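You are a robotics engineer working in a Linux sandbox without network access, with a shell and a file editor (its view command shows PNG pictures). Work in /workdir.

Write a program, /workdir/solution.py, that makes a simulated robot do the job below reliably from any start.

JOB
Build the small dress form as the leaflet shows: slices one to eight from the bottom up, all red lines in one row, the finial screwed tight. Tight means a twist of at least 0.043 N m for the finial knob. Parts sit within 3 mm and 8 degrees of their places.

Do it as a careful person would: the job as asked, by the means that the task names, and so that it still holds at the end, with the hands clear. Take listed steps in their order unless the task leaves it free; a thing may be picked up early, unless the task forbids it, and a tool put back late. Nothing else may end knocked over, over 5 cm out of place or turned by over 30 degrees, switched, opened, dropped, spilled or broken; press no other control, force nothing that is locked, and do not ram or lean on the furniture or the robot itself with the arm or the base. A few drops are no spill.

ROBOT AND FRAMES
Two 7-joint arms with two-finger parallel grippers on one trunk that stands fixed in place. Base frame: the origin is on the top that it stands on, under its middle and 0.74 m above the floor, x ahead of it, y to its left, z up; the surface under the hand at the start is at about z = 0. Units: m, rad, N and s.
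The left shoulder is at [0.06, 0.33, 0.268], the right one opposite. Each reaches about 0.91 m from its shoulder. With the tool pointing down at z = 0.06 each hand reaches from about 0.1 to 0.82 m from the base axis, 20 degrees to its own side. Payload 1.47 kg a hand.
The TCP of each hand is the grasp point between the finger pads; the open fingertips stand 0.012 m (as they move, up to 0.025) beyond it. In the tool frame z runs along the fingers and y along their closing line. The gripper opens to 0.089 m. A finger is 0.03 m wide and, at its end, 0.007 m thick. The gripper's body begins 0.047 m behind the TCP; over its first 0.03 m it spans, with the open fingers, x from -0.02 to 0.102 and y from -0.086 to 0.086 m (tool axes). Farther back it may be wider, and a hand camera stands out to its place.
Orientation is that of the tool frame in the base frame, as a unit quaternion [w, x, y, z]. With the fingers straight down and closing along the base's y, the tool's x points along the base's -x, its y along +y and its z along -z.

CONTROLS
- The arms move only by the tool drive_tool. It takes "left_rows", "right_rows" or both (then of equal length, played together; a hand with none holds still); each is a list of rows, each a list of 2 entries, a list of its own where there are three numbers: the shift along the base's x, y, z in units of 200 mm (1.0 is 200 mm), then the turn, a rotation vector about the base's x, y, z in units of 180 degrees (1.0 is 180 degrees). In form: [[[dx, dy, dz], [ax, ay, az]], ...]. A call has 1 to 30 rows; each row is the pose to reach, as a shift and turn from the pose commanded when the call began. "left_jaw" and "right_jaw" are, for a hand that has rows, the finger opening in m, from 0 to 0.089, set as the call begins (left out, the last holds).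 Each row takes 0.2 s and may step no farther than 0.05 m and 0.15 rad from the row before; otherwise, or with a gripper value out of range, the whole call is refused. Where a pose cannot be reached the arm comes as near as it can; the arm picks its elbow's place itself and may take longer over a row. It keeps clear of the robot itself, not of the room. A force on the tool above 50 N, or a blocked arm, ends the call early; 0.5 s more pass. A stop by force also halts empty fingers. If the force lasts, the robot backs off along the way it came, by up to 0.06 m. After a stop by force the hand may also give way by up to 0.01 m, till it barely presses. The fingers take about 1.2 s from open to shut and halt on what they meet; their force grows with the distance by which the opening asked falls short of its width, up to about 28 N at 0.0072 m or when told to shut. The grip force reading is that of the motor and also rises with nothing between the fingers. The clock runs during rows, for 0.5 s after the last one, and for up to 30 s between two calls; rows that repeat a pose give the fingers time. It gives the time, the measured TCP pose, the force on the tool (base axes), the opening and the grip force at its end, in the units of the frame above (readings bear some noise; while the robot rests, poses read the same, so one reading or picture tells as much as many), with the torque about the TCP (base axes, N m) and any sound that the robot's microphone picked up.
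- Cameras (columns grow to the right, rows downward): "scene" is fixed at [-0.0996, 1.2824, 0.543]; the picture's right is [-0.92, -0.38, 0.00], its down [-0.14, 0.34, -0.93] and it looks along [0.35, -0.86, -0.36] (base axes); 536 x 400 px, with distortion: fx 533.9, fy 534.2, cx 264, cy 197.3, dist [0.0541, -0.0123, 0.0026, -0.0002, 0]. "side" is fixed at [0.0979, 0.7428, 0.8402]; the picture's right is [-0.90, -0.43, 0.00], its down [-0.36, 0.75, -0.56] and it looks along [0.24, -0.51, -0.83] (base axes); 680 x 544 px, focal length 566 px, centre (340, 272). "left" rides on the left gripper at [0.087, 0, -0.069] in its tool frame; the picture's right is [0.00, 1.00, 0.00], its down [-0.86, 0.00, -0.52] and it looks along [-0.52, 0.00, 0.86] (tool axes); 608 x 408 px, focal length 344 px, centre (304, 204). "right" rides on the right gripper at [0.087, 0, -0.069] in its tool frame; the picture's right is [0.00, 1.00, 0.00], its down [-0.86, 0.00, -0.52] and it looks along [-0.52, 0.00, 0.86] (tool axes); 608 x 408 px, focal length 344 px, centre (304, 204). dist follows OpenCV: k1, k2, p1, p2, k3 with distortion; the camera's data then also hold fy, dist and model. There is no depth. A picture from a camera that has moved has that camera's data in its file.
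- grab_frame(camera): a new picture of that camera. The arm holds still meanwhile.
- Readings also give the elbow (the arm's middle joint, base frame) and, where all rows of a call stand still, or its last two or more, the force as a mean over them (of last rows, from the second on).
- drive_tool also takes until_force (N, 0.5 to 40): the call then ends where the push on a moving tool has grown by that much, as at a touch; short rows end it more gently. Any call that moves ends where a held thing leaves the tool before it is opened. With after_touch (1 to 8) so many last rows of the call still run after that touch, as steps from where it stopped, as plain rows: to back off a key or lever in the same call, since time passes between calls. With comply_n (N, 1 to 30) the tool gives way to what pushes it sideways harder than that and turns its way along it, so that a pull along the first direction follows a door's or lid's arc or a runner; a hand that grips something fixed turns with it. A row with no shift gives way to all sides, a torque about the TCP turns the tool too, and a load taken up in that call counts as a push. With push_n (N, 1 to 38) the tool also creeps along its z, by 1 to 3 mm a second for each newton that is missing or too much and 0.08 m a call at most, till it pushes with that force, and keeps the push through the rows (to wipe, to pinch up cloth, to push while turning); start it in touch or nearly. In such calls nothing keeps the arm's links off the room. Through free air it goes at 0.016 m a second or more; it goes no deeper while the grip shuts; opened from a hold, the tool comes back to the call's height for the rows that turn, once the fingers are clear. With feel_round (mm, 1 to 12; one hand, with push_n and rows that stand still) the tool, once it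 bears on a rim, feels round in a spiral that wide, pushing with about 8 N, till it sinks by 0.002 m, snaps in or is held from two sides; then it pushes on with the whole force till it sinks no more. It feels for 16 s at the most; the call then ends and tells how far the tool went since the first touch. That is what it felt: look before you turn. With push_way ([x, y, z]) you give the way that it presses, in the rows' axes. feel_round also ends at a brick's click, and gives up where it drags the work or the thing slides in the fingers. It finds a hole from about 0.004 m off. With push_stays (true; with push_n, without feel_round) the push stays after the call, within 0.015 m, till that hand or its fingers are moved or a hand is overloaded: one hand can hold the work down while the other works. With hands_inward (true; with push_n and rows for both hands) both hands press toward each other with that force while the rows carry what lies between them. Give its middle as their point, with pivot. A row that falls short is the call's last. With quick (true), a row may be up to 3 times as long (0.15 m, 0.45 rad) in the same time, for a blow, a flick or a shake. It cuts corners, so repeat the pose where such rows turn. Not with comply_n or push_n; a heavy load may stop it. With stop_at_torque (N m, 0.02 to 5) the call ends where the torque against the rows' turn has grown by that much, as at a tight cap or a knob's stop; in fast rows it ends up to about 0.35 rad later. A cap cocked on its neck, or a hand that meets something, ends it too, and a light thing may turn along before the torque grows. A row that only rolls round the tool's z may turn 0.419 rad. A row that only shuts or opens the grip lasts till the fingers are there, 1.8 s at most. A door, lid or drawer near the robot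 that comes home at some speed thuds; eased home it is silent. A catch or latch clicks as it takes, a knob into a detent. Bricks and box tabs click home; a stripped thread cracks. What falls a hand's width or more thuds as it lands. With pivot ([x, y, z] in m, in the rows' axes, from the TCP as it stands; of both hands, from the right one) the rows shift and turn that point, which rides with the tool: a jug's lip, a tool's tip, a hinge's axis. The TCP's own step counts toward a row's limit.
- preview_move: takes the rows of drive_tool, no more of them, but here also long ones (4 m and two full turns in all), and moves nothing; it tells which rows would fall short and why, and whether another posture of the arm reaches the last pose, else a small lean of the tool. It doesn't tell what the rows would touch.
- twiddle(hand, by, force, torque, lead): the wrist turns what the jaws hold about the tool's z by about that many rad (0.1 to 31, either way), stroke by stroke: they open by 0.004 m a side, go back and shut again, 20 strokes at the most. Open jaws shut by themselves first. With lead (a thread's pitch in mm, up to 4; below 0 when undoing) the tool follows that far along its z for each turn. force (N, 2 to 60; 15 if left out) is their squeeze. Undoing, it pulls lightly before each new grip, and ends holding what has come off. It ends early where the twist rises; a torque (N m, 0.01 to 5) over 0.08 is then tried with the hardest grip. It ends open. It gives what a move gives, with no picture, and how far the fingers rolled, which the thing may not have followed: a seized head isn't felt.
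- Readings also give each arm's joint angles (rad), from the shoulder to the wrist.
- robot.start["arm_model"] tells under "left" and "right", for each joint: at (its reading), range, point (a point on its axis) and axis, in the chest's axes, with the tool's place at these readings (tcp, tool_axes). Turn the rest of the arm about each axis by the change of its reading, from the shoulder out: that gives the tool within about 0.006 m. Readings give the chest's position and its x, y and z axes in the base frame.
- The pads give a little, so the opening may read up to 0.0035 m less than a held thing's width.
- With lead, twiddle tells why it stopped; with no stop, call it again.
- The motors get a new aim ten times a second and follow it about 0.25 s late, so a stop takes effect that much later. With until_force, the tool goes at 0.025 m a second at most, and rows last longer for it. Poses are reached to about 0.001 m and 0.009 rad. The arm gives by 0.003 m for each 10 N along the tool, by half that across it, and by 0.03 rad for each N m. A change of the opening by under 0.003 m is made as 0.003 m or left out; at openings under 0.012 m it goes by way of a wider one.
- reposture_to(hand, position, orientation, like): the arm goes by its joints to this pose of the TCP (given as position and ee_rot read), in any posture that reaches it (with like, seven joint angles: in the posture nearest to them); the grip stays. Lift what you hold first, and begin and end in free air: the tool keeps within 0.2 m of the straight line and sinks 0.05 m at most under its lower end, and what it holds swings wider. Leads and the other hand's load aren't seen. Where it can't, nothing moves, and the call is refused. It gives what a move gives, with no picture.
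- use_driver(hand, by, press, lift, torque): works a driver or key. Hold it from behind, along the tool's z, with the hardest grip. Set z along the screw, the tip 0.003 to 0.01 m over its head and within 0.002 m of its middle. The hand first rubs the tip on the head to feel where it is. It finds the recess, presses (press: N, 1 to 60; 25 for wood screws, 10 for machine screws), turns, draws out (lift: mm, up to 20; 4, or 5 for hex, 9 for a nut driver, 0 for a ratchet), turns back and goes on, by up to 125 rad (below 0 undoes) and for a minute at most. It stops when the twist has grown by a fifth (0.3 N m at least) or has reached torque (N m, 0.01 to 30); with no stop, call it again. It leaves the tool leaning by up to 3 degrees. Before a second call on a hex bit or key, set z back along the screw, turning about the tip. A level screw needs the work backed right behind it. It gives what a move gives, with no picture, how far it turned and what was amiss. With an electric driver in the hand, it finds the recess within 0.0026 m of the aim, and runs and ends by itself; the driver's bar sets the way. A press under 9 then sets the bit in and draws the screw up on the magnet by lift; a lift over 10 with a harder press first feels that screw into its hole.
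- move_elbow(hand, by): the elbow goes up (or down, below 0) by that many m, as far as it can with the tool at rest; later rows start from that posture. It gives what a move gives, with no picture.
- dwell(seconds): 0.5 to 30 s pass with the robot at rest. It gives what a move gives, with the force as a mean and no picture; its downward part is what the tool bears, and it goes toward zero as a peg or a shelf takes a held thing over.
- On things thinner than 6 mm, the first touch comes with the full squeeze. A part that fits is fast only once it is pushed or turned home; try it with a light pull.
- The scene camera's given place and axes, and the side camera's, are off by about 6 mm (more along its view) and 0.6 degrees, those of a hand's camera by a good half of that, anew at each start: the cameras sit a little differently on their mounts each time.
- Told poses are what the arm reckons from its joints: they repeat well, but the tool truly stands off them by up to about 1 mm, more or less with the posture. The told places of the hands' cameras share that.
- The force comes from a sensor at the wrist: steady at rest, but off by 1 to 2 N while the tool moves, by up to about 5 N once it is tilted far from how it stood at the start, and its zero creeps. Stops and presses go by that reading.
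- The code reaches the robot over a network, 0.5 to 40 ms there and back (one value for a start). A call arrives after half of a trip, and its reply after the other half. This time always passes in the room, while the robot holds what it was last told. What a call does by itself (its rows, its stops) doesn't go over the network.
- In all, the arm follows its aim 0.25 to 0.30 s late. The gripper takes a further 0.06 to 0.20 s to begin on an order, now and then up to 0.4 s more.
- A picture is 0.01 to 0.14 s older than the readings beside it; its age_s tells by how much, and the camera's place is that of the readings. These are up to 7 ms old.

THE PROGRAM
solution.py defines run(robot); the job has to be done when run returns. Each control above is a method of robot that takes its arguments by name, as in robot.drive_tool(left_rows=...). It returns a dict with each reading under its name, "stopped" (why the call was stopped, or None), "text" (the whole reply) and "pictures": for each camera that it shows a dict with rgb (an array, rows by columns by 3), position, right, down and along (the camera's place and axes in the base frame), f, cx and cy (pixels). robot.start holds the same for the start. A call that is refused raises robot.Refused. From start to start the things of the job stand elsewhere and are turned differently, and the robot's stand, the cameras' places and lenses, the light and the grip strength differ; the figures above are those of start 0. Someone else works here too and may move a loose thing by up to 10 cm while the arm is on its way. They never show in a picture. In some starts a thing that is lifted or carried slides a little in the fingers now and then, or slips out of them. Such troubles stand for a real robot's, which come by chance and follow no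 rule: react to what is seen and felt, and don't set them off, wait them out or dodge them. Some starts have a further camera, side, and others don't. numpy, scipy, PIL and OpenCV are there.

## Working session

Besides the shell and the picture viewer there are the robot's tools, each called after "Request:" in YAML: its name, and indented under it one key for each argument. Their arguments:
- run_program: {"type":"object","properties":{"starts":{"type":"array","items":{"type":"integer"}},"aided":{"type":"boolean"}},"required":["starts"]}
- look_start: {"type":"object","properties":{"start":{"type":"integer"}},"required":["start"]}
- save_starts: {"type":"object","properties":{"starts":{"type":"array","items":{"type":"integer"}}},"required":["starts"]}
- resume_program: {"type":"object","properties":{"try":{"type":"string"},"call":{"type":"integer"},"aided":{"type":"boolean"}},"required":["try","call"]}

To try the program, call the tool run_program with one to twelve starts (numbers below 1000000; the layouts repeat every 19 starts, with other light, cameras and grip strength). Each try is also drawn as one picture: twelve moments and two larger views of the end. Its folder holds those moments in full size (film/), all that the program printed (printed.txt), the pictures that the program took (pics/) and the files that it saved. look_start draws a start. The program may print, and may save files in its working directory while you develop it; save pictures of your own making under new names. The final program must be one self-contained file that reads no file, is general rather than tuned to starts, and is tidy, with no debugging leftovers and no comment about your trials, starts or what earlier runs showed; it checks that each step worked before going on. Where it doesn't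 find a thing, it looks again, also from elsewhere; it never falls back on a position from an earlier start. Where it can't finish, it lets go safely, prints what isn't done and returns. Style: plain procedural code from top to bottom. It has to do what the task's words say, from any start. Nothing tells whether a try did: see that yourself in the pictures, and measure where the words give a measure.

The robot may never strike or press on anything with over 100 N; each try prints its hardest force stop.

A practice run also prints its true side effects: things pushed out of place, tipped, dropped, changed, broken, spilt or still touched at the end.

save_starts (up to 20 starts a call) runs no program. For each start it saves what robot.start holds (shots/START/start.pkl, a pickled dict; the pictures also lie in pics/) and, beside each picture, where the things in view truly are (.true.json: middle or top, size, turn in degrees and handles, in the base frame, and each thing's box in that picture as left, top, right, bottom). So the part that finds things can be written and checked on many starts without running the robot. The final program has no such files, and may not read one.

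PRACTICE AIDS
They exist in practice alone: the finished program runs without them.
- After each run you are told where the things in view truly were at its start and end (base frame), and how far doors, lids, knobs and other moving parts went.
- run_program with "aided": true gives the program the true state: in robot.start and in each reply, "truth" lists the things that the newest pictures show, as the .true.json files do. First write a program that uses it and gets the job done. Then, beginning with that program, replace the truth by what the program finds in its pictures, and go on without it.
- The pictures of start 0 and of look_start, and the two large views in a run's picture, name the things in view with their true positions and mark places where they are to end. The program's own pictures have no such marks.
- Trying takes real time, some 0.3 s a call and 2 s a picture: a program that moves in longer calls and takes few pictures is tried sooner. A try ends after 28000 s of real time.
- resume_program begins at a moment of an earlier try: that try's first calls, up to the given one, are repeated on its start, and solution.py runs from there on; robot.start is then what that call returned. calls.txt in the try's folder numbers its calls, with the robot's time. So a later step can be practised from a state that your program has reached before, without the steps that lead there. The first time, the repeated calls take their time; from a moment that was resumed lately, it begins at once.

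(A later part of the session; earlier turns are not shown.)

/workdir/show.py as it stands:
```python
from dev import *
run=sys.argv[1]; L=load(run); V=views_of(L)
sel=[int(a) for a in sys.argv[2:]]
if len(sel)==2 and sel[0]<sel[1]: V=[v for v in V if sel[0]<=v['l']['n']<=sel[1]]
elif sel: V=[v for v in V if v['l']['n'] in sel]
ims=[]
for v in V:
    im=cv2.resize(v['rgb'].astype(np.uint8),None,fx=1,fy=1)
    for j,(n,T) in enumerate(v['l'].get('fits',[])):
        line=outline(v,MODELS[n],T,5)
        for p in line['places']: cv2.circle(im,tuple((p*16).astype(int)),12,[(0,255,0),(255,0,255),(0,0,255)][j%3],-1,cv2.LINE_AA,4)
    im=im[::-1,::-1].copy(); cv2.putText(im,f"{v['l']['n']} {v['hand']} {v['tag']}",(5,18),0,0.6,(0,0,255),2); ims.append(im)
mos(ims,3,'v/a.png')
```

Request:
run_program:
  starts: [118,128,129,130,131,132,133,134,135,136,137,138]
  aided: false

```text
start 118: the program ran to its end; ended at 694 s after 415 calls; force stops 0; side effects: none; picture: runs/041_start118/film.png
truly, at the start (base frame, m): dress form foot middle [0.278, 0.213, 0.015], turned -135.0 degrees; turned stem middle [0.157, 0.067, 0.018], turned 121.0 degrees; oval plate middle [0.272, 0.373, 0.016], turned -90.0 degrees; thigh slice middle [0.359, 0.047, 0.019], turned -86.0 degrees; hip slice middle [0.445, 0.497, 0.019], turned -97.0 degrees; high hip slice middle [0.444, -0.077, 0.019], turned -81.0 degrees; waist slice middle [0.361, 0.345, 0.019], turned -105.0 degrees; midriff slice middle [0.32, -0.057, 0.019], turned 121.0 degrees; bust slice middle [0.161, 0.482, 0.013], turned -59.0 degrees; chest slice middle [0.438, 0.047, 0.019], turned -88.0 degrees; shoulder slice middle [0.356, 0.497, 0.019], turned -82.0 degrees; neck block middle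 [0.425, 0.366, 0.018], turned 154.0 degrees; finial knob middle [0.218, -0.162, 0.011], turned 57.0 degrees; stem tray middle [0.357, -0.015, 0.005], turned -90.0 degrees; dress form leaflet middle [0.619, 0.255, 0.133], turned -93.0 degrees; slice tray middle [0.357, 0.435, 0.005], turned -90.0 degrees
truly, at the end (base frame, m): dress form foot middle [0.278, 0.213, 0.015], turned -135.0 degrees; turned stem middle [0.278, 0.213, 0.036], turned 134.0 degrees; oval plate middle [0.279, 0.212, 0.056], turned -136.0 degrees; thigh slice middle [0.279, 0.212, 0.071], turned -136.0 degrees; hip slice middle [0.279, 0.212, 0.089], turned -136.0 degrees; high hip slice middle [0.279, 0.212, 0.107], turned -136.0 degrees; waist slice middle [0.278, 0.213, 0.124], turned -136.0 degrees; midriff slice middle [0.276, 0.215, 0.142], turned -136.0 degrees; bust slice middle [0.275, 0.216, 0.16], turned -135.0 degrees; chest slice middle [0.274, 0.216, 0.178], turned -135.0 degrees; shoulder slice middle [0.277, 0.214, 0.196], turned -137.0 degrees; neck block middle [0.278, 0.213, 0.213], turned 135.0 degrees; finial knob middle [0.278, 0.213, 0.228], turned 72.0 degrees; yellow t-shirt middle [0.341, 0.757, 0.032], its own corners (two of the hem, then the upper outer ends) [[0.336, 0.836, 0.001], [0.345, 0.764, 0.001], [0.243, 0.708, 0.001], [0.418, 0.812, 0.001]], the middle of its top edge [0.318, 0.673, 0.005], 20% lying open; slice tray middle [0.357, 0.435, 0.005], turned -90.0 degrees; stem tray middle [0.357, -0.015, 0.005], turned -90.0 degrees
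The dress form is built and its finial is tight. t694 calls 415 cpu 28 lower 13 left tool 1 travel fails 0 leant 0 staged 1

start 128: the program ran to its end; ended at 846 s after 501 calls; force stops 0; side effects: none; picture: runs/041_start128/film.png
truly, at the start (base frame, m): dress form foot middle [0.254, 0.015, 0.015], turned 24.0 degrees; turned stem middle [0.054, -0.158, 0.018], turned -131.0 degrees; oval plate middle [0.172, 0.173, 0.016], turned -90.0 degrees; thigh slice middle [0.277, -0.164, 0.019], turned -89.0 degrees; hip slice middle [0.345, 0.297, 0.019], turned -97.0 degrees; high hip slice middle [0.357, -0.292, 0.019], turned -84.0 degrees; waist slice middle [0.242, 0.148, 0.019], turned -90.0 degrees; midriff slice middle [0.267, -0.288, 0.019], turned -87.0 degrees; bust slice middle [0.068, 0.197, 0.013], turned 18.0 degrees; chest slice middle [0.357, -0.168, 0.019], turned -91.0 degrees; shoulder slice middle [0.2, 0.29, 0.019], turned -142.0 degrees; neck block middle [0.315, 0.182, 0.018], turned 114.0 degrees; finial knob middle [0.168, -0.203, 0.017], turned -51.0 degrees; dress form leaflet middle [0.529, -0.001, 0.133], turned -89.0 degrees; slice tray middle [0.257, 0.235, 0.005], turned -90.0 degrees; stem tray middle [0.273, -0.226, 0.005], turned -93.0 degrees
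truly, at the end (base frame, m): dress form foot middle [0.254, 0.015, 0.015], turned 24.0 degrees; turned stem middle [0.254, 0.015, 0.036], turned -158.0 degrees; oval plate middle [0.254, 0.016, 0.056], turned 22.0 degrees; thigh slice middle [0.254, 0.017, 0.071], turned 22.0 degrees; hip slice middle [0.254, 0.017, 0.089], turned 21.0 degrees; high hip slice middle [0.254, 0.017, 0.107], turned 22.0 degrees; waist slice middle [0.255, 0.015, 0.124], turned 22.0 degrees; midriff slice middle [0.255, 0.013, 0.142], turned 22.0 degrees; bust slice middle [0.256, 0.011, 0.16], turned 22.0 degrees; chest slice middle [0.256, 0.011, 0.178], turned 20.0 degrees; shoulder slice middle [0.254, 0.015, 0.196], turned 18.0 degrees; neck block middle [0.254, 0.016, 0.213], turned 19.0 degrees; finial knob middle [0.254, 0.016, 0.228], turned -60.0 degrees; yellow t-shirt middle [0.241, 0.557, 0.032], its own corners (two of the hem, then the upper outer ends) [[0.237, 0.636, 0.001], [0.245, 0.564, 0.001], [0.143, 0.508, 0.001], [0.318, 0.612, 0.001]], the middle of its top edge [0.218, 0.473, 0.005], 20% lying open; stem tray middle [0.273, -0.226, 0.005], turned -93.0 degrees; slice tray middle [0.257, 0.235, 0.005], turned -90.0 degrees
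#118 t150 grasp right plate -> None
The dress form is built and its finial is tight. t846 calls 501 cpu 30 lower 34 left tool 0 travel fails 0 leant 0 staged 3

start 129: the program ran to its end; ended at 811 s after 463 calls; force stops 0; side effects: none; picture: runs/041_start129/film.png
truly, at the start (base frame, m): dress form foot middle [0.345, 0.114, 0.015], turned 8.0 degrees; turned stem middle [0.271, -0.053, 0.024], turned -90.0 degrees; oval plate middle [0.272, 0.273, 0.016], turned -90.0 degrees; thigh slice middle [0.359, -0.053, 0.019], turned -86.0 degrees; hip slice middle [0.445, 0.397, 0.019], turned -97.0 degrees; high hip slice middle [0.338, -0.145, 0.019], turned -15.0 degrees; waist slice middle [0.353, 0.248, 0.019], turned 176.0 degrees; midriff slice middle [0.248, -0.268, 0.013], turned 174.0 degrees; bust slice middle [0.285, 0.428, 0.019], turned 178.0 degrees; chest slice middle [0.458, -0.141, 0.019], turned 96.0 degrees; shoulder slice middle [0.144, 0.44, 0.013], turned -126.0 degrees; neck block middle [0.414, 0.282, 0.018], turned 89.0 degrees; finial knob middle [0.314, -0.269, 0.011], turned -121.0 degrees; stem tray middle [0.357, -0.115, 0.005], turned -90.0 degrees; dress form leaflet middle [0.625, 0.07, 0.133], turned -89.0 degrees; slice tray middle [0.357, 0.335, 0.005], turned -90.0 degrees
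truly, at the end (base frame, m): dress form foot middle [0.345, 0.114, 0.015], turned 8.0 degrees; turned stem middle [0.346, 0.114, 0.036], turned -82.0 degrees; oval plate middle [0.345, 0.115, 0.056], turned 8.0 degrees; thigh slice middle [0.345, 0.116, 0.071], turned 8.0 degrees; hip slice middle [0.345, 0.116, 0.089], turned 9.0 degrees; high hip slice middle [0.345, 0.116, 0.107], turned 9.0 degrees; waist slice middle [0.345, 0.114, 0.124], turned 9.0 degrees; midriff slice middle [0.346, 0.112, 0.142], turned 9.0 degrees; bust slice middle [0.346, 0.109, 0.16], turned 9.0 degrees; chest slice middle [0.346, 0.11, 0.178], turned 7.0 degrees; shoulder slice middle [0.345, 0.113, 0.196], turned 5.0 degrees; neck block middle [0.345, 0.114, 0.213], turned 6.0 degrees; finial knob middle [0.345, 0.114, 0.228], turned -143.0 degrees; yellow t-shirt middle [0.341, 0.657, 0.032], its own corners (two of the hem, then the upper outer ends) [[0.337, 0.736, 0.001], [0.345, 0.664, 0.001], [0.243, 0.608, 0.001], [0.418, 0.712, 0.001]], the middle of its top edge [0.318, 0.573, 0.005], 20% lying open; stem tray middle [0.357, -0.115, 0.005], turned -90.0 degrees; slice tray middle [0.357, 0.335, 0.005], turned -90.0 degrees
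#80 t101 grasp right stem -> None
#141 t185 set_on right slice 1 -> False
The dress form is built and its finial is tight. t811 calls 463 cpu 40 lower 20 left tool 1 travel fails 1 leant 0 staged 2

start 130: the program ran to its end; ended at 784 s after 448 calls; force stops 0; side effects: none; picture: runs/041_start130/film.png
truly, at the start (base frame, m): dress form foot middle [0.316, 0.217, 0.015], turned -69.0 degrees; turned stem middle [0.127, 0.042, 0.018], turned 119.0 degrees; oval plate middle [0.272, 0.373, 0.016], turned -90.0 degrees; thigh slice middle [0.359, 0.047, 0.019], turned -86.0 degrees; hip slice middle [0.445, 0.497, 0.019], turned -97.0 degrees; high hip slice middle [0.265, -0.068, 0.019], turned -40.0 degrees; waist slice middle [0.356, 0.373, 0.019], turned -93.0 degrees; midriff slice middle [0.354, -0.077, 0.019], turned -84.0 degrees; bust slice middle [0.146, 0.455, 0.013], turned 78.0 degrees; chest slice middle [0.45, -0.012, 0.019], turned 119.0 degrees; shoulder slice middle [0.356, 0.497, 0.019], turned -82.0 degrees; neck block middle [0.443, 0.373, 0.018], turned -90.0 degrees; finial knob middle [0.326, -0.159, 0.011], turned -170.0 degrees; stem tray middle [0.357, -0.015, 0.005], turned -90.0 degrees; dress form leaflet middle [0.617, 0.224, 0.133], turned -91.0 degrees; slice tray middle [0.357, 0.435, 0.005], turned -90.0 degrees
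truly, at the end (base frame, m): dress form foot middle [0.316, 0.217, 0.015], turned -69.0 degrees; turned stem middle [0.316, 0.217, 0.036], turned 111.0 degrees; oval plate middle [0.318, 0.217, 0.056], turned -69.0 degrees; thigh slice middle [0.319, 0.218, 0.071], turned -69.0 degrees; hip slice middle [0.319, 0.218, 0.089], turned -69.0 degrees; high hip slice middle [0.319, 0.218, 0.107], turned -69.0 degrees; waist slice middle [0.317, 0.217, 0.124], turned -69.0 degrees; midriff slice middle [0.316, 0.216, 0.142], turned -69.0 degrees; bust slice middle [0.314, 0.215, 0.16], turned -69.0 degrees; chest slice middle [0.314, 0.215, 0.178], turned -69.0 degrees; shoulder slice middle [0.318, 0.217, 0.196], turned -71.0 degrees; neck block middle [0.318, 0.217, 0.213], turned -159.0 degrees; finial knob middle [0.318, 0.217, 0.228], turned -176.0 degrees; yellow t-shirt middle [0.341, 0.757, 0.032], its own corners (two of the hem, then the upper outer ends) [[0.336, 0.836, 0.001], [0.345, 0.764, 0.001], [0.243, 0.708, 0.001], [0.418, 0.812, 0.001]], the middle of its top edge [0.318, 0.673, 0.005], 20% lying open; slice tray middle [0.357, 0.435, 0.005], turned -90.0 degrees; stem tray middle [0.357, -0.015, 0.005], turned -90.0 degrees
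The dress form is built and its finial is tight. t784 calls 448 cpu 22 lower 26 left tool 0 travel fails 0 leant 0 staged 1

start 131: the program ran to its end; ended at 741 s after 441 calls; force stops 0; side effects: none; picture: runs/041_start131/film.png
truly, at the start (base frame, m): dress form foot middle [0.334, 0.168, 0.015], turned 106.0 degrees; turned stem middle [0.201, -0.003, 0.024], turned -89.0 degrees; oval plate middle [0.222, 0.323, 0.016], turned -90.0 degrees; thigh slice middle [0.284, -0.01, 0.019], turned 2.0 degrees; hip slice middle [0.395, 0.447, 0.019], turned -97.0 degrees; high hip slice middle [0.339, -0.15, 0.019], turned 104.0 degrees; waist slice middle [0.31, 0.295, 0.019], turned -108.0 degrees; midriff slice middle [0.208, -0.149, 0.019], turned 59.0 degrees; bust slice middle [0.106, 0.463, 0.013], turned -31.0 degrees; chest slice middle [0.368, -0.002, 0.019], turned -87.0 degrees; shoulder slice middle [0.307, 0.463, 0.019], turned -87.0 degrees; neck block middle [0.399, 0.341, 0.018], turned 7.0 degrees; finial knob middle [0.2, -0.066, 0.017], turned 149.0 degrees; dress form leaflet middle [0.566, 0.169, 0.133], turned -90.0 degrees; slice tray middle [0.307, 0.385, 0.005], turned -90.0 degrees; stem tray middle [0.288, -0.065, 0.005], turned -89.0 degrees
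truly, at the end (base frame, m): dress form foot middle [0.334, 0.168, 0.015], turned 106.0 degrees; turned stem middle [0.334, 0.168, 0.036], turned -72.0 degrees; oval plate middle [0.333, 0.168, 0.056], turned 108.0 degrees; thigh slice middle [0.331, 0.167, 0.071], turned 108.0 degrees; hip slice middle [0.331, 0.168, 0.089], turned 108.0 degrees; high hip slice middle [0.332, 0.168, 0.107], turned 108.0 degrees; waist slice middle [0.334, 0.168, 0.124], turned 107.0 degrees; midriff slice middle [0.336, 0.168, 0.142], turned 107.0 degrees; bust slice middle [0.338, 0.169, 0.16], turned 107.0 degrees; chest slice middle [0.338, 0.169, 0.178], turned 107.0 degrees; shoulder slice middle [0.334, 0.168, 0.196], turned 106.0 degrees; neck block middle [0.333, 0.168, 0.213], turned -72.0 degrees; finial knob middle [0.333, 0.168, 0.228], turned -162.0 degrees; yellow t-shirt middle [0.291, 0.707, 0.032], its own corners (two of the hem, then the upper outer ends) [[0.287, 0.786, 0.001], [0.295, 0.714, 0.001], [0.193, 0.658, 0.001], [0.368, 0.762, 0.001]], the middle of its top edge [0.268, 0.623, 0.005], 20% lying open; slice tray middle [0.307, 0.385, 0.005], turned -90.0 degrees; stem tray middle [0.288, -0.065, 0.005], turned -89.0 degrees
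The dress form is built and its finial is tight. t741 calls 441 cpu 19 lower 28 left tool 0 travel fails 0 leant 0 staged 2

start 132: the program ran to its end; ended at 856 s after 570 calls; force stops 0; side effects: none; picture: runs/041_start132/film.png
truly, at the start (base frame, m): dress form foot middle [0.363, -0.001, 0.015], turned -178.0 degrees; turned stem middle [0.198, -0.158, 0.018], turned 79.0 degrees; oval plate middle [0.272, 0.173, 0.016], turned -90.0 degrees; thigh slice middle [0.371, -0.163, 0.019], turned -82.0 degrees; hip slice middle [0.445, 0.297, 0.019], turned -97.0 degrees; high hip slice middle [0.465, -0.281, 0.019], turned -77.0 degrees; waist slice middle [0.356, 0.173, 0.019], turned -93.0 degrees; midriff slice middle [0.375, -0.287, 0.019], turned -80.0 degrees; bust slice middle [0.154, 0.229, 0.013], turned 8.0 degrees; chest slice middle [0.45, -0.158, 0.019], turned -84.0 degrees; shoulder slice middle [0.356, 0.297, 0.019], turned -82.0 degrees; neck block middle [0.438, 0.143, 0.018], turned -178.0 degrees; finial knob middle [0.296, -0.34, 0.017], turned 19.0 degrees; stem tray middle [0.373, -0.225, 0.005], turned -86.0 degrees; dress form leaflet middle [0.632, 0.036, 0.133], turned -91.0 degrees; slice tray middle [0.357, 0.235, 0.005], turned -90.0 degrees
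truly, at the end (base frame, m): dress form foot middle [0.363, -0.001, 0.015], turned -178.0 degrees; turned stem middle [0.363, -0.001, 0.036], turned -88.0 degrees; oval plate middle [0.362, 0.05, 0.036], turned -177.0 degrees; thigh slice middle [0.361, 0.065, 0.033], turned -177.0 degrees; hip slice middle [0.359, 0.086, 0.027], turned -178.0 degrees; high hip slice middle [0.358, 0.103, 0.024], turned -178.0 degrees; waist slice middle [0.363, 0.146, 0.027], turned 166.0 degrees; midriff slice middle [0.367, 0.178, 0.028], turned 163.0 degrees; bust slice middle [0.361, 0.237, 0.031], turned 174.0 degrees; chest slice middle [0.367, 0.267, 0.018], turned 167.0 degrees; shoulder slice middle [0.186, 0.042, 0.013], turned -81.0 degrees; neck block middle [0.438, 0.143, 0.018], turned -178.0 degrees; finial knob middle [0.296, -0.34, 0.017], turned 19.0 degrees; yellow t-shirt middle [0.341, 0.557, 0.032], its own corners (two of the hem, then the upper outer ends) [[0.337, 0.636, 0.001], [0.345, 0.564, 0.001], [0.243, 0.508, 0.001], [0.418, 0.612, 0.001]], the middle of its top edge [0.318, 0.473, 0.005], 20% lying open; slice tray middle [0.357, 0.235, 0.005], turned -90.0 degrees; stem tray middle [0.373, -0.225, 0.005], turned -86.0 degrees
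#222 t314 press_home right slice 3 -> False
#359 in hand none slice 8
#360 t488 set_on left slice 8 -> False
#408 t561 grasp right slice 8 -> None
#415 t573 grasp right slice 8 -> None
#422 t587 grasp right slice 8 -> None
#423 t591 hand_over left slice 8 -> (left,[-0.000 -0.001 0.018 y-180 t0])
#440 t619 plan_grip slice 8 -> (None,None,False)
#453 t641 plan_grip slice 8 -> (None,None,False)
#463 t661 plan_grip slice 8 -> (None,None,False)
#475 t682 plan_grip slice 8 -> (None,None,False)
#485 t701 plan_grip slice 8 -> (None,None,False)
#497 t722 plan_grip slice 8 -> (None,None,False)
#510 t744 plan_grip slice 8 -> (None,None,False)
#522 t766 plan_grip slice 8 -> (None,None,False)
#534 t789 plan_grip slice 8 -> (None,None,False)
#546 t812 plan_grip slice 8 -> (None,None,False)
#557 t833 plan_grip slice 8 -> (None,None,False)
#569 t856 plan_grip slice 8 -> (None,None,False)
#569 t856 add_part slice 8 -> False
Not done: these parts are not on the form: slice 8, neck block, finial t856 calls 569 cpu 158 lower 13 left tool 2 travel fails 0 leant 0 staged 3

start 133: the program ran to its end; ended at 764 s after 452 calls; force stops 0; side effects: none; picture: runs/041_start133/film.png
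truly, at the start (base frame, m): dress form foot middle [0.338, 0.162, 0.015], turned 110.0 degrees; turned stem middle [0.237, 0.002, 0.024], turned -93.0 degrees; oval plate middle [0.222, 0.323, 0.016], turned -90.0 degrees; thigh slice middle [0.325, -0.001, 0.019], turned -89.0 degrees; hip slice middle [0.395, 0.447, 0.019], turned -97.0 degrees; high hip slice middle [0.405, -0.129, 0.019], turned -84.0 degrees; waist slice middle [0.32, 0.321, 0.019], turned 41.0 degrees; midriff slice middle [0.301, -0.222, 0.013], turned 136.0 degrees; bust slice middle [0.216, 0.448, 0.019], turned -99.0 degrees; chest slice middle [0.404, -0.005, 0.019], turned -91.0 degrees; shoulder slice middle [0.079, 0.458, 0.013], turned -35.0 degrees; neck block middle [0.327, 0.462, 0.018], turned -56.0 degrees; finial knob middle [0.216, -0.173, 0.017], turned -119.0 degrees; stem tray middle [0.32, -0.063, 0.005], turned -93.0 degrees; dress form leaflet middle [0.581, 0.117, 0.133], turned -89.0 degrees; slice tray middle [0.307, 0.385, 0.005], turned -90.0 degrees
truly, at the end (base frame, m): dress form foot middle [0.338, 0.162, 0.015], turned 110.0 degrees; turned stem middle [0.338, 0.162, 0.036], turned -69.0 degrees; oval plate middle [0.337, 0.162, 0.056], turned 111.0 degrees; thigh slice middle [0.335, 0.161, 0.071], turned 111.0 degrees; hip slice middle [0.335, 0.162, 0.089], turned 110.0 degrees; high hip slice middle [0.336, 0.162, 0.107], turned 110.0 degrees; waist slice middle [0.337, 0.162, 0.124], turned 111.0 degrees; midriff slice middle [0.34, 0.163, 0.142], turned 110.0 degrees; bust slice middle [0.342, 0.164, 0.16], turned 110.0 degrees; chest slice middle [0.342, 0.163, 0.178], turned 110.0 degrees; shoulder slice middle [0.338, 0.162, 0.196], turned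 108.0 degrees; neck block middle [0.337, 0.162, 0.213], turned -70.0 degrees; finial knob middle [0.337, 0.162, 0.228], turned -68.0 degrees; yellow t-shirt middle [0.291, 0.707, 0.032], its own corners (two of the hem, then the upper outer ends) [[0.287, 0.786, 0.001], [0.295, 0.714, 0.001], [0.193, 0.658, 0.001], [0.368, 0.762, 0.001]], the middle of its top edge [0.268, 0.623, 0.005], 20% lying open; stem tray middle [0.32, -0.064, 0.005], turned -92.0 degrees; slice tray middle [0.307, 0.385, 0.005], turned -90.0 degrees
#84 t109 press_home right stem -> False
#154 t194 press_home right slice 1 -> False
#231 t288 press_home left slice 4 -> False
The dress form is built and its finial is tight. t764 calls 452 cpu 23 lower 18 left tool 0 travel fails 1 leant 0 staged 3

start 134: the program ran to its end; ended at 671 s after 394 calls; force stops 0; side effects: none; picture: runs/041_start134/film.png
truly, at the start (base frame, m): dress form foot middle [0.283, -0.095, 0.015], turned -95.0 degrees; turned stem middle [0.262, -0.252, 0.024], turned -98.0 degrees; oval plate middle [0.272, 0.073, 0.016], turned -90.0 degrees; thigh slice middle [0.349, -0.263, 0.019], turned -94.0 degrees; hip slice middle [0.445, 0.197, 0.019], turned -97.0 degrees; high hip slice middle [0.419, -0.379, 0.019], turned 68.0 degrees; waist slice middle [0.356, 0.073, 0.019], turned -93.0 degrees; midriff slice middle [0.328, -0.386, 0.019], turned -92.0 degrees; bust slice middle [0.136, 0.175, 0.013], turned 75.0 degrees; chest slice middle [0.428, -0.274, 0.019], turned -96.0 degrees; shoulder slice middle [0.335, 0.17, 0.019], turned 158.0 degrees; neck block middle [0.414, 0.09, 0.018], turned 126.0 degrees; finial knob middle [0.276, -0.351, 0.017], turned 174.0 degrees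; dress form leaflet middle [0.616, -0.065, 0.133], turned -89.0 degrees; slice tray middle [0.357, 0.135, 0.005], turned -90.0 degrees; stem tray middle [0.339, -0.325, 0.005], turned -98.0 degrees
truly, at the end (base frame, m): dress form foot middle [0.284, -0.095, 0.015], turned -95.0 degrees; turned stem middle [0.284, -0.095, 0.036], turned -95.0 degrees; oval plate middle [0.285, -0.095, 0.056], turned -94.0 degrees; thigh slice middle [0.286, -0.095, 0.071], turned -94.0 degrees; hip slice middle [0.286, -0.095, 0.089], turned -94.0 degrees; high hip slice middle [0.286, -0.095, 0.107], turned -94.0 degrees; waist slice middle [0.284, -0.095, 0.124], turned -94.0 degrees; midriff slice middle [0.282, -0.095, 0.142], turned -94.0 degrees; bust slice middle [0.28, -0.095, 0.16], turned -94.0 degrees; chest slice middle [0.28, -0.095, 0.178], turned -94.0 degrees; shoulder slice middle [0.283, -0.095, 0.196], turned -96.0 degrees; neck block middle [0.284, -0.095, 0.213], turned 85.0 degrees; finial knob middle [0.284, -0.095, 0.228], turned -103.0 degrees; yellow t-shirt middle [0.341, 0.457, 0.032], its own corners (two of the hem, then the upper outer ends) [[0.337, 0.536, 0.001], [0.345, 0.464, 0.001], [0.243, 0.408, 0.001], [0.418, 0.512, 0.001]], the middle of its top edge [0.318, 0.373, 0.005], 20% lying open; stem tray middle [0.339, -0.325, 0.005], turned -98.0 degrees; slice tray middle [0.357, 0.135, 0.005], turned -90.0 degrees
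#329 t403 grasp right finial -> None
The dress form is built and its finial is tight. t671 calls 394 cpu 28 lower 13 left tool 0 travel fails 0 leant 0 staged 0

start 135: the program ran to its end; ended at 1130 s after 633 calls; force stops 0; side effects: none; picture: runs/041_start135/film.png
truly, at the start (base frame, m): dress form foot middle [0.378, 0.206, 0.015], turned 119.0 degrees; turned stem middle [0.162, 0.05, 0.018], turned 171.0 degrees; oval plate middle [0.272, 0.373, 0.016], turned -90.0 degrees; thigh slice middle [0.359, 0.047, 0.019], turned -86.0 degrees; hip slice middle [0.445, 0.497, 0.019], turned -97.0 degrees; high hip slice middle [0.384, -0.078, 0.019], turned 143.0 degrees; waist slice middle [0.356, 0.373, 0.019], turned -93.0 degrees; midriff slice middle [0.275, -0.002, 0.019], turned 127.0 degrees; bust slice middle [0.153, 0.46, 0.013], turned 119.0 degrees; chest slice middle [0.438, 0.047, 0.019], turned -88.0 degrees; shoulder slice middle [0.346, 0.508, 0.019], turned 95.0 degrees; neck block middle [0.458, 0.398, 0.018], turned -50.0 degrees; finial knob middle [0.311, -0.129, 0.017], turned 114.0 degrees; slice tray middle [0.357, 0.435, 0.005], turned -90.0 degrees; dress form leaflet middle [0.622, 0.242, 0.133], turned -90.0 degrees; stem tray middle [0.357, -0.015, 0.005], turned -90.0 degrees
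truly, at the end (base frame, m): dress form foot middle [0.378, 0.206, 0.015], turned 119.0 degrees; turned stem middle [0.378, 0.206, 0.036], turned -150.0 degrees; oval plate middle [0.377, 0.206, 0.056], turned 121.0 degrees; thigh slice middle [0.376, 0.205, 0.071], turned 121.0 degrees; hip slice middle [0.376, 0.205, 0.089], turned 120.0 degrees; high hip slice middle [0.376, 0.206, 0.107], turned 120.0 degrees; waist slice middle [0.378, 0.206, 0.124], turned 120.0 degrees; midriff slice middle [0.38, 0.207, 0.142], turned 120.0 degrees; bust slice middle [0.381, 0.208, 0.16], turned 120.0 degrees; chest slice middle [0.381, 0.208, 0.178], turned 120.0 degrees; shoulder slice middle [0.378, 0.206, 0.196], turned 118.0 degrees; neck block middle [0.378, 0.206, 0.213], turned -151.0 degrees; finial knob middle [0.378, 0.206, 0.228], turned 175.0 degrees; yellow t-shirt middle [0.341, 0.757, 0.032], its own corners (two of the hem, then the upper outer ends) [[0.337, 0.836, 0.001], [0.345, 0.764, 0.001], [0.243, 0.708, 0.001], [0.418, 0.812, 0.001]], the middle of its top edge [0.318, 0.673, 0.005], 20% lying open; slice tray middle [0.357, 0.435, 0.005], turned -90.0 degrees; stem tray middle [0.357, -0.015, 0.005], turned -90.0 degrees
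#81 t110 set_on right stem -> False
#103 t154 put_down right stem -> None
#325 t543 grasp right slice 1 -> None
The dress form is built and its finial is tight. t1130 calls 633 cpu 137 lower 26 left tool 2 travel fails 2 leant 0 staged 7

start 136: the program ran to its end; ended at 752 s after 451 calls; force stops 0; side effects: none; picture: runs/041_start136/film.png
truly, at the start (base frame, m): dress form foot middle [0.245, 0.164, 0.015], turned 15.0 degrees; turned stem middle [0.095, 0.008, 0.018], turned -89.0 degrees; oval plate middle [0.222, 0.323, 0.016], turned -90.0 degrees; thigh slice middle [0.25, -0.014, 0.019], turned 83.0 degrees; hip slice middle [0.395, 0.447, 0.019], turned -97.0 degrees; high hip slice middle [0.397, -0.145, 0.019], turned -87.0 degrees; waist slice middle [0.306, 0.323, 0.019], turned -93.0 degrees; midriff slice middle [0.32, -0.111, 0.019], turned 83.0 degrees; bust slice middle [0.101, 0.454, 0.013], turned 160.0 degrees; chest slice middle [0.404, -0.021, 0.019], turned -94.0 degrees; shoulder slice middle [0.306, 0.447, 0.019], turned -82.0 degrees; neck block middle [0.417, 0.311, 0.018], turned -157.0 degrees; finial knob middle [0.257, -0.106, 0.017], turned 176.0 degrees; dress form leaflet middle [0.578, 0.165, 0.133], turned -90.0 degrees; stem tray middle [0.316, -0.074, 0.005], turned -96.0 degrees; slice tray middle [0.307, 0.385, 0.005], turned -90.0 degrees
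truly, at the end (base frame, m): dress form foot middle [0.245, 0.164, 0.015], turned 15.0 degrees; turned stem middle [0.245, 0.164, 0.036], turned -76.0 degrees; oval plate middle [0.245, 0.164, 0.056], turned 14.0 degrees; thigh slice middle [0.245, 0.166, 0.071], turned 14.0 degrees; hip slice middle [0.245, 0.166, 0.089], turned 15.0 degrees; high hip slice middle [0.245, 0.166, 0.107], turned 15.0 degrees; waist slice middle [0.245, 0.164, 0.124], turned 15.0 degrees; midriff slice middle [0.245, 0.162, 0.142], turned 15.0 degrees; bust slice middle [0.245, 0.16, 0.16], turned 15.0 degrees; chest slice middle [0.245, 0.16, 0.178], turned 13.0 degrees; shoulder slice middle [0.244, 0.164, 0.196], turned 11.0 degrees; neck block middle [0.244, 0.165, 0.213], turned 103.0 degrees; finial knob middle [0.244, 0.165, 0.228], turned -109.0 degrees; yellow t-shirt middle [0.291, 0.707, 0.032], its own corners (two of the hem, then the upper outer ends) [[0.287, 0.786, 0.001], [0.295, 0.714, 0.001], [0.193, 0.658, 0.001], [0.368, 0.762, 0.001]], the middle of its top edge [0.268, 0.623, 0.005], 20% lying open; stem tray middle [0.316, -0.074, 0.005], turned -96.0 degrees; slice tray middle [0.307, 0.385, 0.005], turned -90.0 degrees
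#402 t507 steady left -> False
The dress form is built and its finial is tight. t752 calls 451 cpu 22 lower 19 left tool 0 travel fails 1 leant 1 staged 3

start 137: the program ran to its end; ended at 824 s after 495 calls; force stops 0; side effects: none; picture: runs/041_start137/film.png
truly, at the start (base frame, m): dress form foot middle [0.278, 0.213, 0.015], turned -135.0 degrees; turned stem middle [0.157, 0.067, 0.018], turned 121.0 degrees; oval plate middle [0.272, 0.373, 0.016], turned -90.0 degrees; thigh slice middle [0.359, 0.047, 0.019], turned -86.0 degrees; hip slice middle [0.445, 0.497, 0.019], turned -97.0 degrees; high hip slice middle [0.444, -0.077, 0.019], turned -81.0 degrees; waist slice middle [0.361, 0.345, 0.019], turned -105.0 degrees; midriff slice middle [0.32, -0.057, 0.019], turned 121.0 degrees; bust slice middle [0.161, 0.482, 0.013], turned -59.0 degrees; chest slice middle [0.438, 0.047, 0.019], turned -88.0 degrees; shoulder slice middle [0.356, 0.497, 0.019], turned -82.0 degrees; neck block middle [0.425, 0.366, 0.018], turned 154.0 degrees; finial knob middle [0.218, -0.162, 0.011], turned 57.0 degrees; slice tray middle [0.357, 0.435, 0.005], turned -90.0 degrees; stem tray middle [0.357, -0.015, 0.005], turned -90.0 degrees; dress form leaflet middle [0.619, 0.255, 0.133], turned -93.0 degrees
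truly, at the end (base frame, m): dress form foot middle [0.278, 0.213, 0.015], turned -135.0 degrees; turned stem middle [0.278, 0.213, 0.036], turned 135.0 degrees; oval plate middle [0.279, 0.212, 0.056], turned -135.0 degrees; thigh slice middle [0.279, 0.211, 0.071], turned -135.0 degrees; hip slice middle [0.279, 0.211, 0.089], turned -135.0 degrees; high hip slice middle [0.279, 0.211, 0.107], turned -135.0 degrees; waist slice middle [0.278, 0.212, 0.124], turned -135.0 degrees; midriff slice middle [0.276, 0.213, 0.142], turned -135.0 degrees; bust slice middle [0.275, 0.214, 0.16], turned -134.0 degrees; chest slice middle [0.275, 0.215, 0.178], turned -134.0 degrees; shoulder slice middle [0.278, 0.212, 0.196], turned -136.0 degrees; neck block middle [0.278, 0.211, 0.213], turned 135.0 degrees; finial knob middle [0.278, 0.211, 0.228], turned 155.0 degrees; yellow t-shirt middle [0.341, 0.757, 0.032], its own corners (two of the hem, then the upper outer ends) [[0.336, 0.836, 0.001], [0.345, 0.764, 0.001], [0.243, 0.708, 0.001], [0.418, 0.812, 0.001]], the middle of its top edge [0.318, 0.673, 0.005], 20% lying open; slice tray middle [0.357, 0.435, 0.005], turned -90.0 degrees; stem tray middle [0.357, -0.014, 0.005], turned -90.0 degrees
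#171 t215 press_home right slice 3 -> False
#353 t432 set_on right finial -> False
#428 t562 grasp right finial -> None
The dress form is built and its finial is tight. t824 calls 495 cpu 58 lower 15 left tool 2 travel fails 1 leant 0 staged 2

start 138: the program ran to its end; ended at 816 s after 494 calls; force stops 0; side effects: none; picture: runs/041_start138/film.png
truly, at the start (base frame, m): dress form foot middle [0.292, 0.007, 0.015], turned -67.0 degrees; turned stem middle [0.259, -0.157, 0.024], turned -28.0 degrees; oval plate middle [0.272, 0.173, 0.016], turned -90.0 degrees; thigh slice middle [0.368, -0.158, 0.019], turned -85.0 degrees; hip slice middle [0.456, 0.191, 0.019], turned 97.0 degrees; high hip slice middle [0.457, -0.28, 0.019], turned -80.0 degrees; waist slice middle [0.356, 0.173, 0.019], turned -93.0 degrees; midriff slice middle [0.361, -0.263, 0.019], turned 84.0 degrees; bust slice middle [0.285, 0.311, 0.019], turned -49.0 degrees; chest slice middle [0.447, -0.156, 0.019], turned -87.0 degrees; shoulder slice middle [0.168, 0.271, 0.013], turned -80.0 degrees; neck block middle [0.37, 0.306, 0.018], turned -95.0 degrees; finial knob middle [0.271, -0.232, 0.017], turned 135.0 degrees; stem tray middle [0.368, -0.22, 0.005], turned -89.0 degrees; slice tray middle [0.357, 0.235, 0.005], turned -90.0 degrees; dress form leaflet middle [0.62, 0.007, 0.133], turned -89.0 degrees
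truly, at the end (base frame, m): dress form foot middle [0.372, -0.003, 0.015], turned -66.0 degrees; turned stem middle [0.372, -0.003, 0.036], turned 26.0 degrees; oval plate middle [0.373, -0.002, 0.056], turned -64.0 degrees; thigh slice middle [0.374, -0.002, 0.071], turned -64.0 degrees; hip slice middle [0.375, -0.002, 0.089], turned -64.0 degrees; high hip slice middle [0.374, -0.002, 0.107], turned -64.0 degrees; waist slice middle [0.373, -0.002, 0.124], turned -64.0 degrees; midriff slice middle [0.371, -0.003, 0.142], turned -64.0 degrees; bust slice middle [0.369, -0.004, 0.16], turned -64.0 degrees; chest slice middle [0.369, -0.004, 0.178], turned -64.0 degrees; shoulder slice middle [0.373, -0.002, 0.196], turned -66.0 degrees; neck block middle [0.374, -0.002, 0.213], turned -155.0 degrees; finial knob middle [0.374, -0.002, 0.228], turned 156.0 degrees; yellow t-shirt middle [0.341, 0.557, 0.032], its own corners (two of the hem, then the upper outer ends) [[0.337, 0.636, 0.001], [0.345, 0.564, 0.001], [0.243, 0.508, 0.001], [0.418, 0.612, 0.001]], the middle of its top edge [0.318, 0.473, 0.005], 20% lying open; slice tray middle [0.357, 0.235, 0.005], turned -90.0 degrees; stem tray middle [0.368, -0.22, 0.005], turned -89.0 degrees
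#22 t30 calibrate left -> False
The dress form is built and its finial is tight. t816 calls 494 cpu 35 lower 25 left tool 2 travel fails 0 leant 0 staged 1
```

View /workdir/runs/041_start132/film.png

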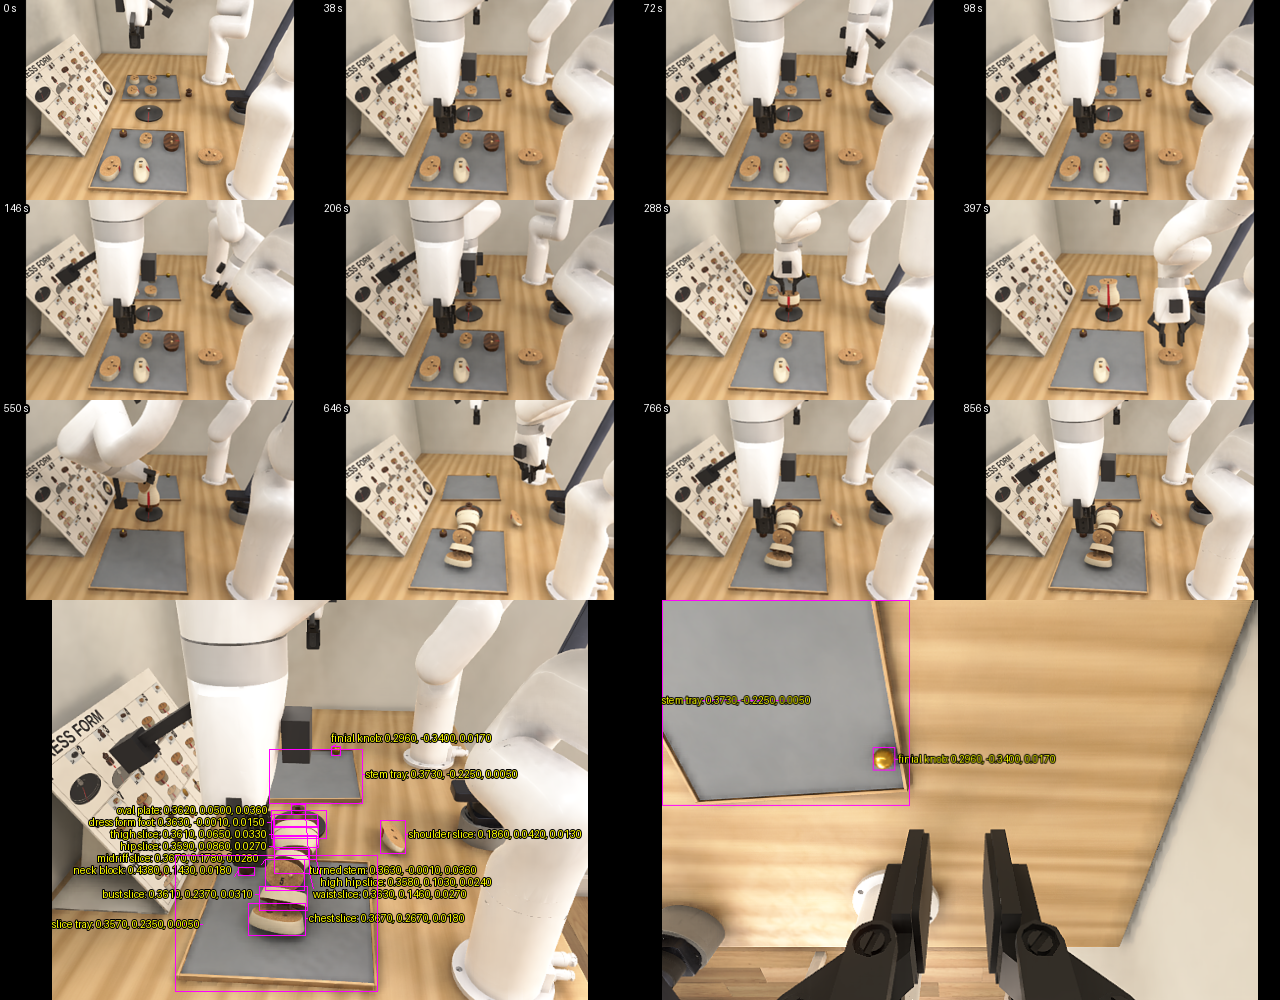

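```bash
cd /workdir && awk '/slice 7 is on/{f=1} f' runs/041_start132/full.txt | head -120 | cut -c1-220
```

```text
slice 7 is on
#346 t473 travel right -> True
#346 t473 park right -> True
#346 t473 plan_grip slice 8 -> (left,([0.000 0.000 0.044 y-90 t180],0.0080,.),True)
#346 t473 make_room slice 8 -> False
#346 t473 park right -> True
#348 t476 travel left -> True
   measure slice 8 [ 0.4 -0.8  1.9 -0.4  0.2 -0.4] edge 0.71 truth 
   measure slice 8 [-0.  -0.3 -0.3 -0.2  0.  -0.1] edge 0.70 truth 
#353 t481 grasp left slice 8 -> [-0.000 -0.000 0.044 y-90 t180]
#356 t486 travel left -> True
   in hand slice 8 [-0.  -0.2  0.1  0.5  0.3 -0.5] edge 0.69 truth 
   measure slice 7 [ 0.3 -0.3 -1.4 -0.  -0.  -0.6] edge 0.58 truth 
#357 t486 aim_on_top slice 8 -> [0.363 -0.001 0.184 y-178 t0]
   ! 358 t487 drive_tool heard: thud|stopped in row 3 (left hand): the held thing left the tool; the commanded pose is now the measured one
#360 t488 set_on left slice 8 -> False
#362 t491 park right -> True
#364 t493 travel left -> True
#366 t494 travel left -> True
#368 t496 travel left -> True
#369 t496 close_views  -> ()
#369 t496 examine slice 8 -> False
#369 t496 park right -> True
#371 t502 travel left -> True
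#375 t510 travel left -> True
#377 t513 travel left -> True
#378 t513 park right -> True
#380 t518 travel left -> True
#382 t520 travel left -> True
#384 t521 travel left -> True
#385 t521 close_views  -> ()
#385 t521 examine slice 8 -> True
#385 t521 find_part slice 8 -> True
#385 t521 park right -> True
#385 t521 plan_grip slice 8 -> (left,([-0.000 -0.001 -0.018 y-180 t0],0.0464,.),False)
#385 t521 make_room slice 8 -> False
#386 t528 travel left -> True
#386 t528 park left -> True
#388 t531 travel right -> True
#389 t531 free_spots right slice 8 -> ..
#391 t535 travel right -> True
#391 t535 park right -> True
#393 t539 travel left -> True
   measure slice 8 [-0.6 -0.4 -0.2 -1.6 -0.5 -0.3] edge 0.75 truth 
   measure slice 8 [-0.1  0.1  0.1  0.2  0.2 -0.1] edge 0.75 truth 
#398 t545 grasp left slice 8 -> [-0.000 -0.001 0.018 y-180 t0]
#399 t547 plan_meeting left slice 8 -> ([0.385 0.087 0.186 y98 t93],.,([0.000 -0.000 0.044 y180 t180],0.0080,.))
#401 t551 travel left -> True
#403 t556 travel right -> True
   measure slice 8 [ 1.   0.5 -0.4  2.  -0.1  0.1] edge 0.59 truth 
   measure slice 8 [-0.3 -2.4  1.5 -0.3  0.9  5.9] edge 0.40 truth 
   ! 407 t560 drive_tool stopped in row 7 (right hand): the force on the tool changed by as much as was asked
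#408 t561 grasp right slice 8 -> None
#409 t564 travel right -> True
#409 t564 park right -> True
#409 t564 plan_meeting left slice 8 -> ([0.285 0.091 0.368 y67 t94],.,([-0.000 -0.000 0.044 y90 t180],0.0080,.))
   ! 410 t567 reposture_to heard: thud
#410 t567 travel left -> True
#413 t572 travel right -> True
   measure slice 8 [ 5.6  4.8  2.1  0.4 -0.8  7.6] edge 0.22 truth 
#415 t573 grasp right slice 8 -> None
#416 t577 travel right -> True
#416 t577 park right -> True
#416 t577 plan_meeting left slice 8 -> ([0.261 0.056 0.293 y-71 t82],.,([0.000 0.000 0.044 y-90 t180],0.0080,.))
#417 t580 travel left -> True
#420 t586 travel right -> True
   measure slice 8 [-10.1  -4.4   6.6   0.3   0.9  -0.5] edge 0.28 truth 
#422 t587 grasp right slice 8 -> None
#423 t591 travel right -> True
#423 t591 park right -> True
#423 t591 hand_over left slice 8 -> (left,[-0.000 -0.001 0.018 y-180 t0])
#424 t593 travel left -> True
   ! 426 t598 drive_tool stopped in row 7 (left hand): the force on the tool changed by as much as was asked
#426 t598 lower left -> 0.0113
#428 t600 put_down left slice 8 -> [0.208 0.035 0.026 y136 t143]
#428 t600 park right -> True
#430 t603 travel left -> True
#431 t603 park right -> True
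#433 t608 travel left -> True
#435 t609 travel left -> True
#437 t611 travel left -> True
#438 t611 close_views  -> ()
#438 t611 examine slice 8 -> True
#438 t611 find_part slice 8 -> True
#438 t611 park right -> True
#440 t619 travel left -> True
#440 t619 park left -> True
#440 t619 plan_grip slice 8 -> (None,None,False)
#440 t619 park right -> True
#442 t623 travel left -> True
#443 t623 park right -> True
#446 t628 travel left -> True
#448 t630 travel left -> True
#450 t632 travel left -> True
#451 t632 close_views  -> ()
#451 t632 examine slice 8 -> True
#451 t632 find_part slice 8 -> True
#451 t632 park right -> True
#453 t641 travel left -> True
#453 t641 park left -> True
#453 t641 plan_grip slice 8 -> (None,None,False)
#453 t641 park right -> True
#454 t646 travel left -> True
#455 t646 park right -> True
#457 t650 travel left -> True
#459 t651 travel left -> True
#461 t653 travel left -> True
#462 t653 close_views  -> ()
#462 t653 examine slice 8 -> True
#462 t653 find_part slice 8 -> True
#462 t653 park right -> True
#463 t661 travel left -> True
#463 t661 park left -> True
#463 t661 plan_grip slice 8 -> (None,None,False)
#463 t661 park right -> True
#465 t666 travel left -> True
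#466 t666 park right -> True
#469 t671 travel left -> True
#471 t673 travel left -> True
#473 t675 travel left -> True
```

```bash
cd /workdir && python3 show.py 041_start132 397 422
```

```text
(no output)
```

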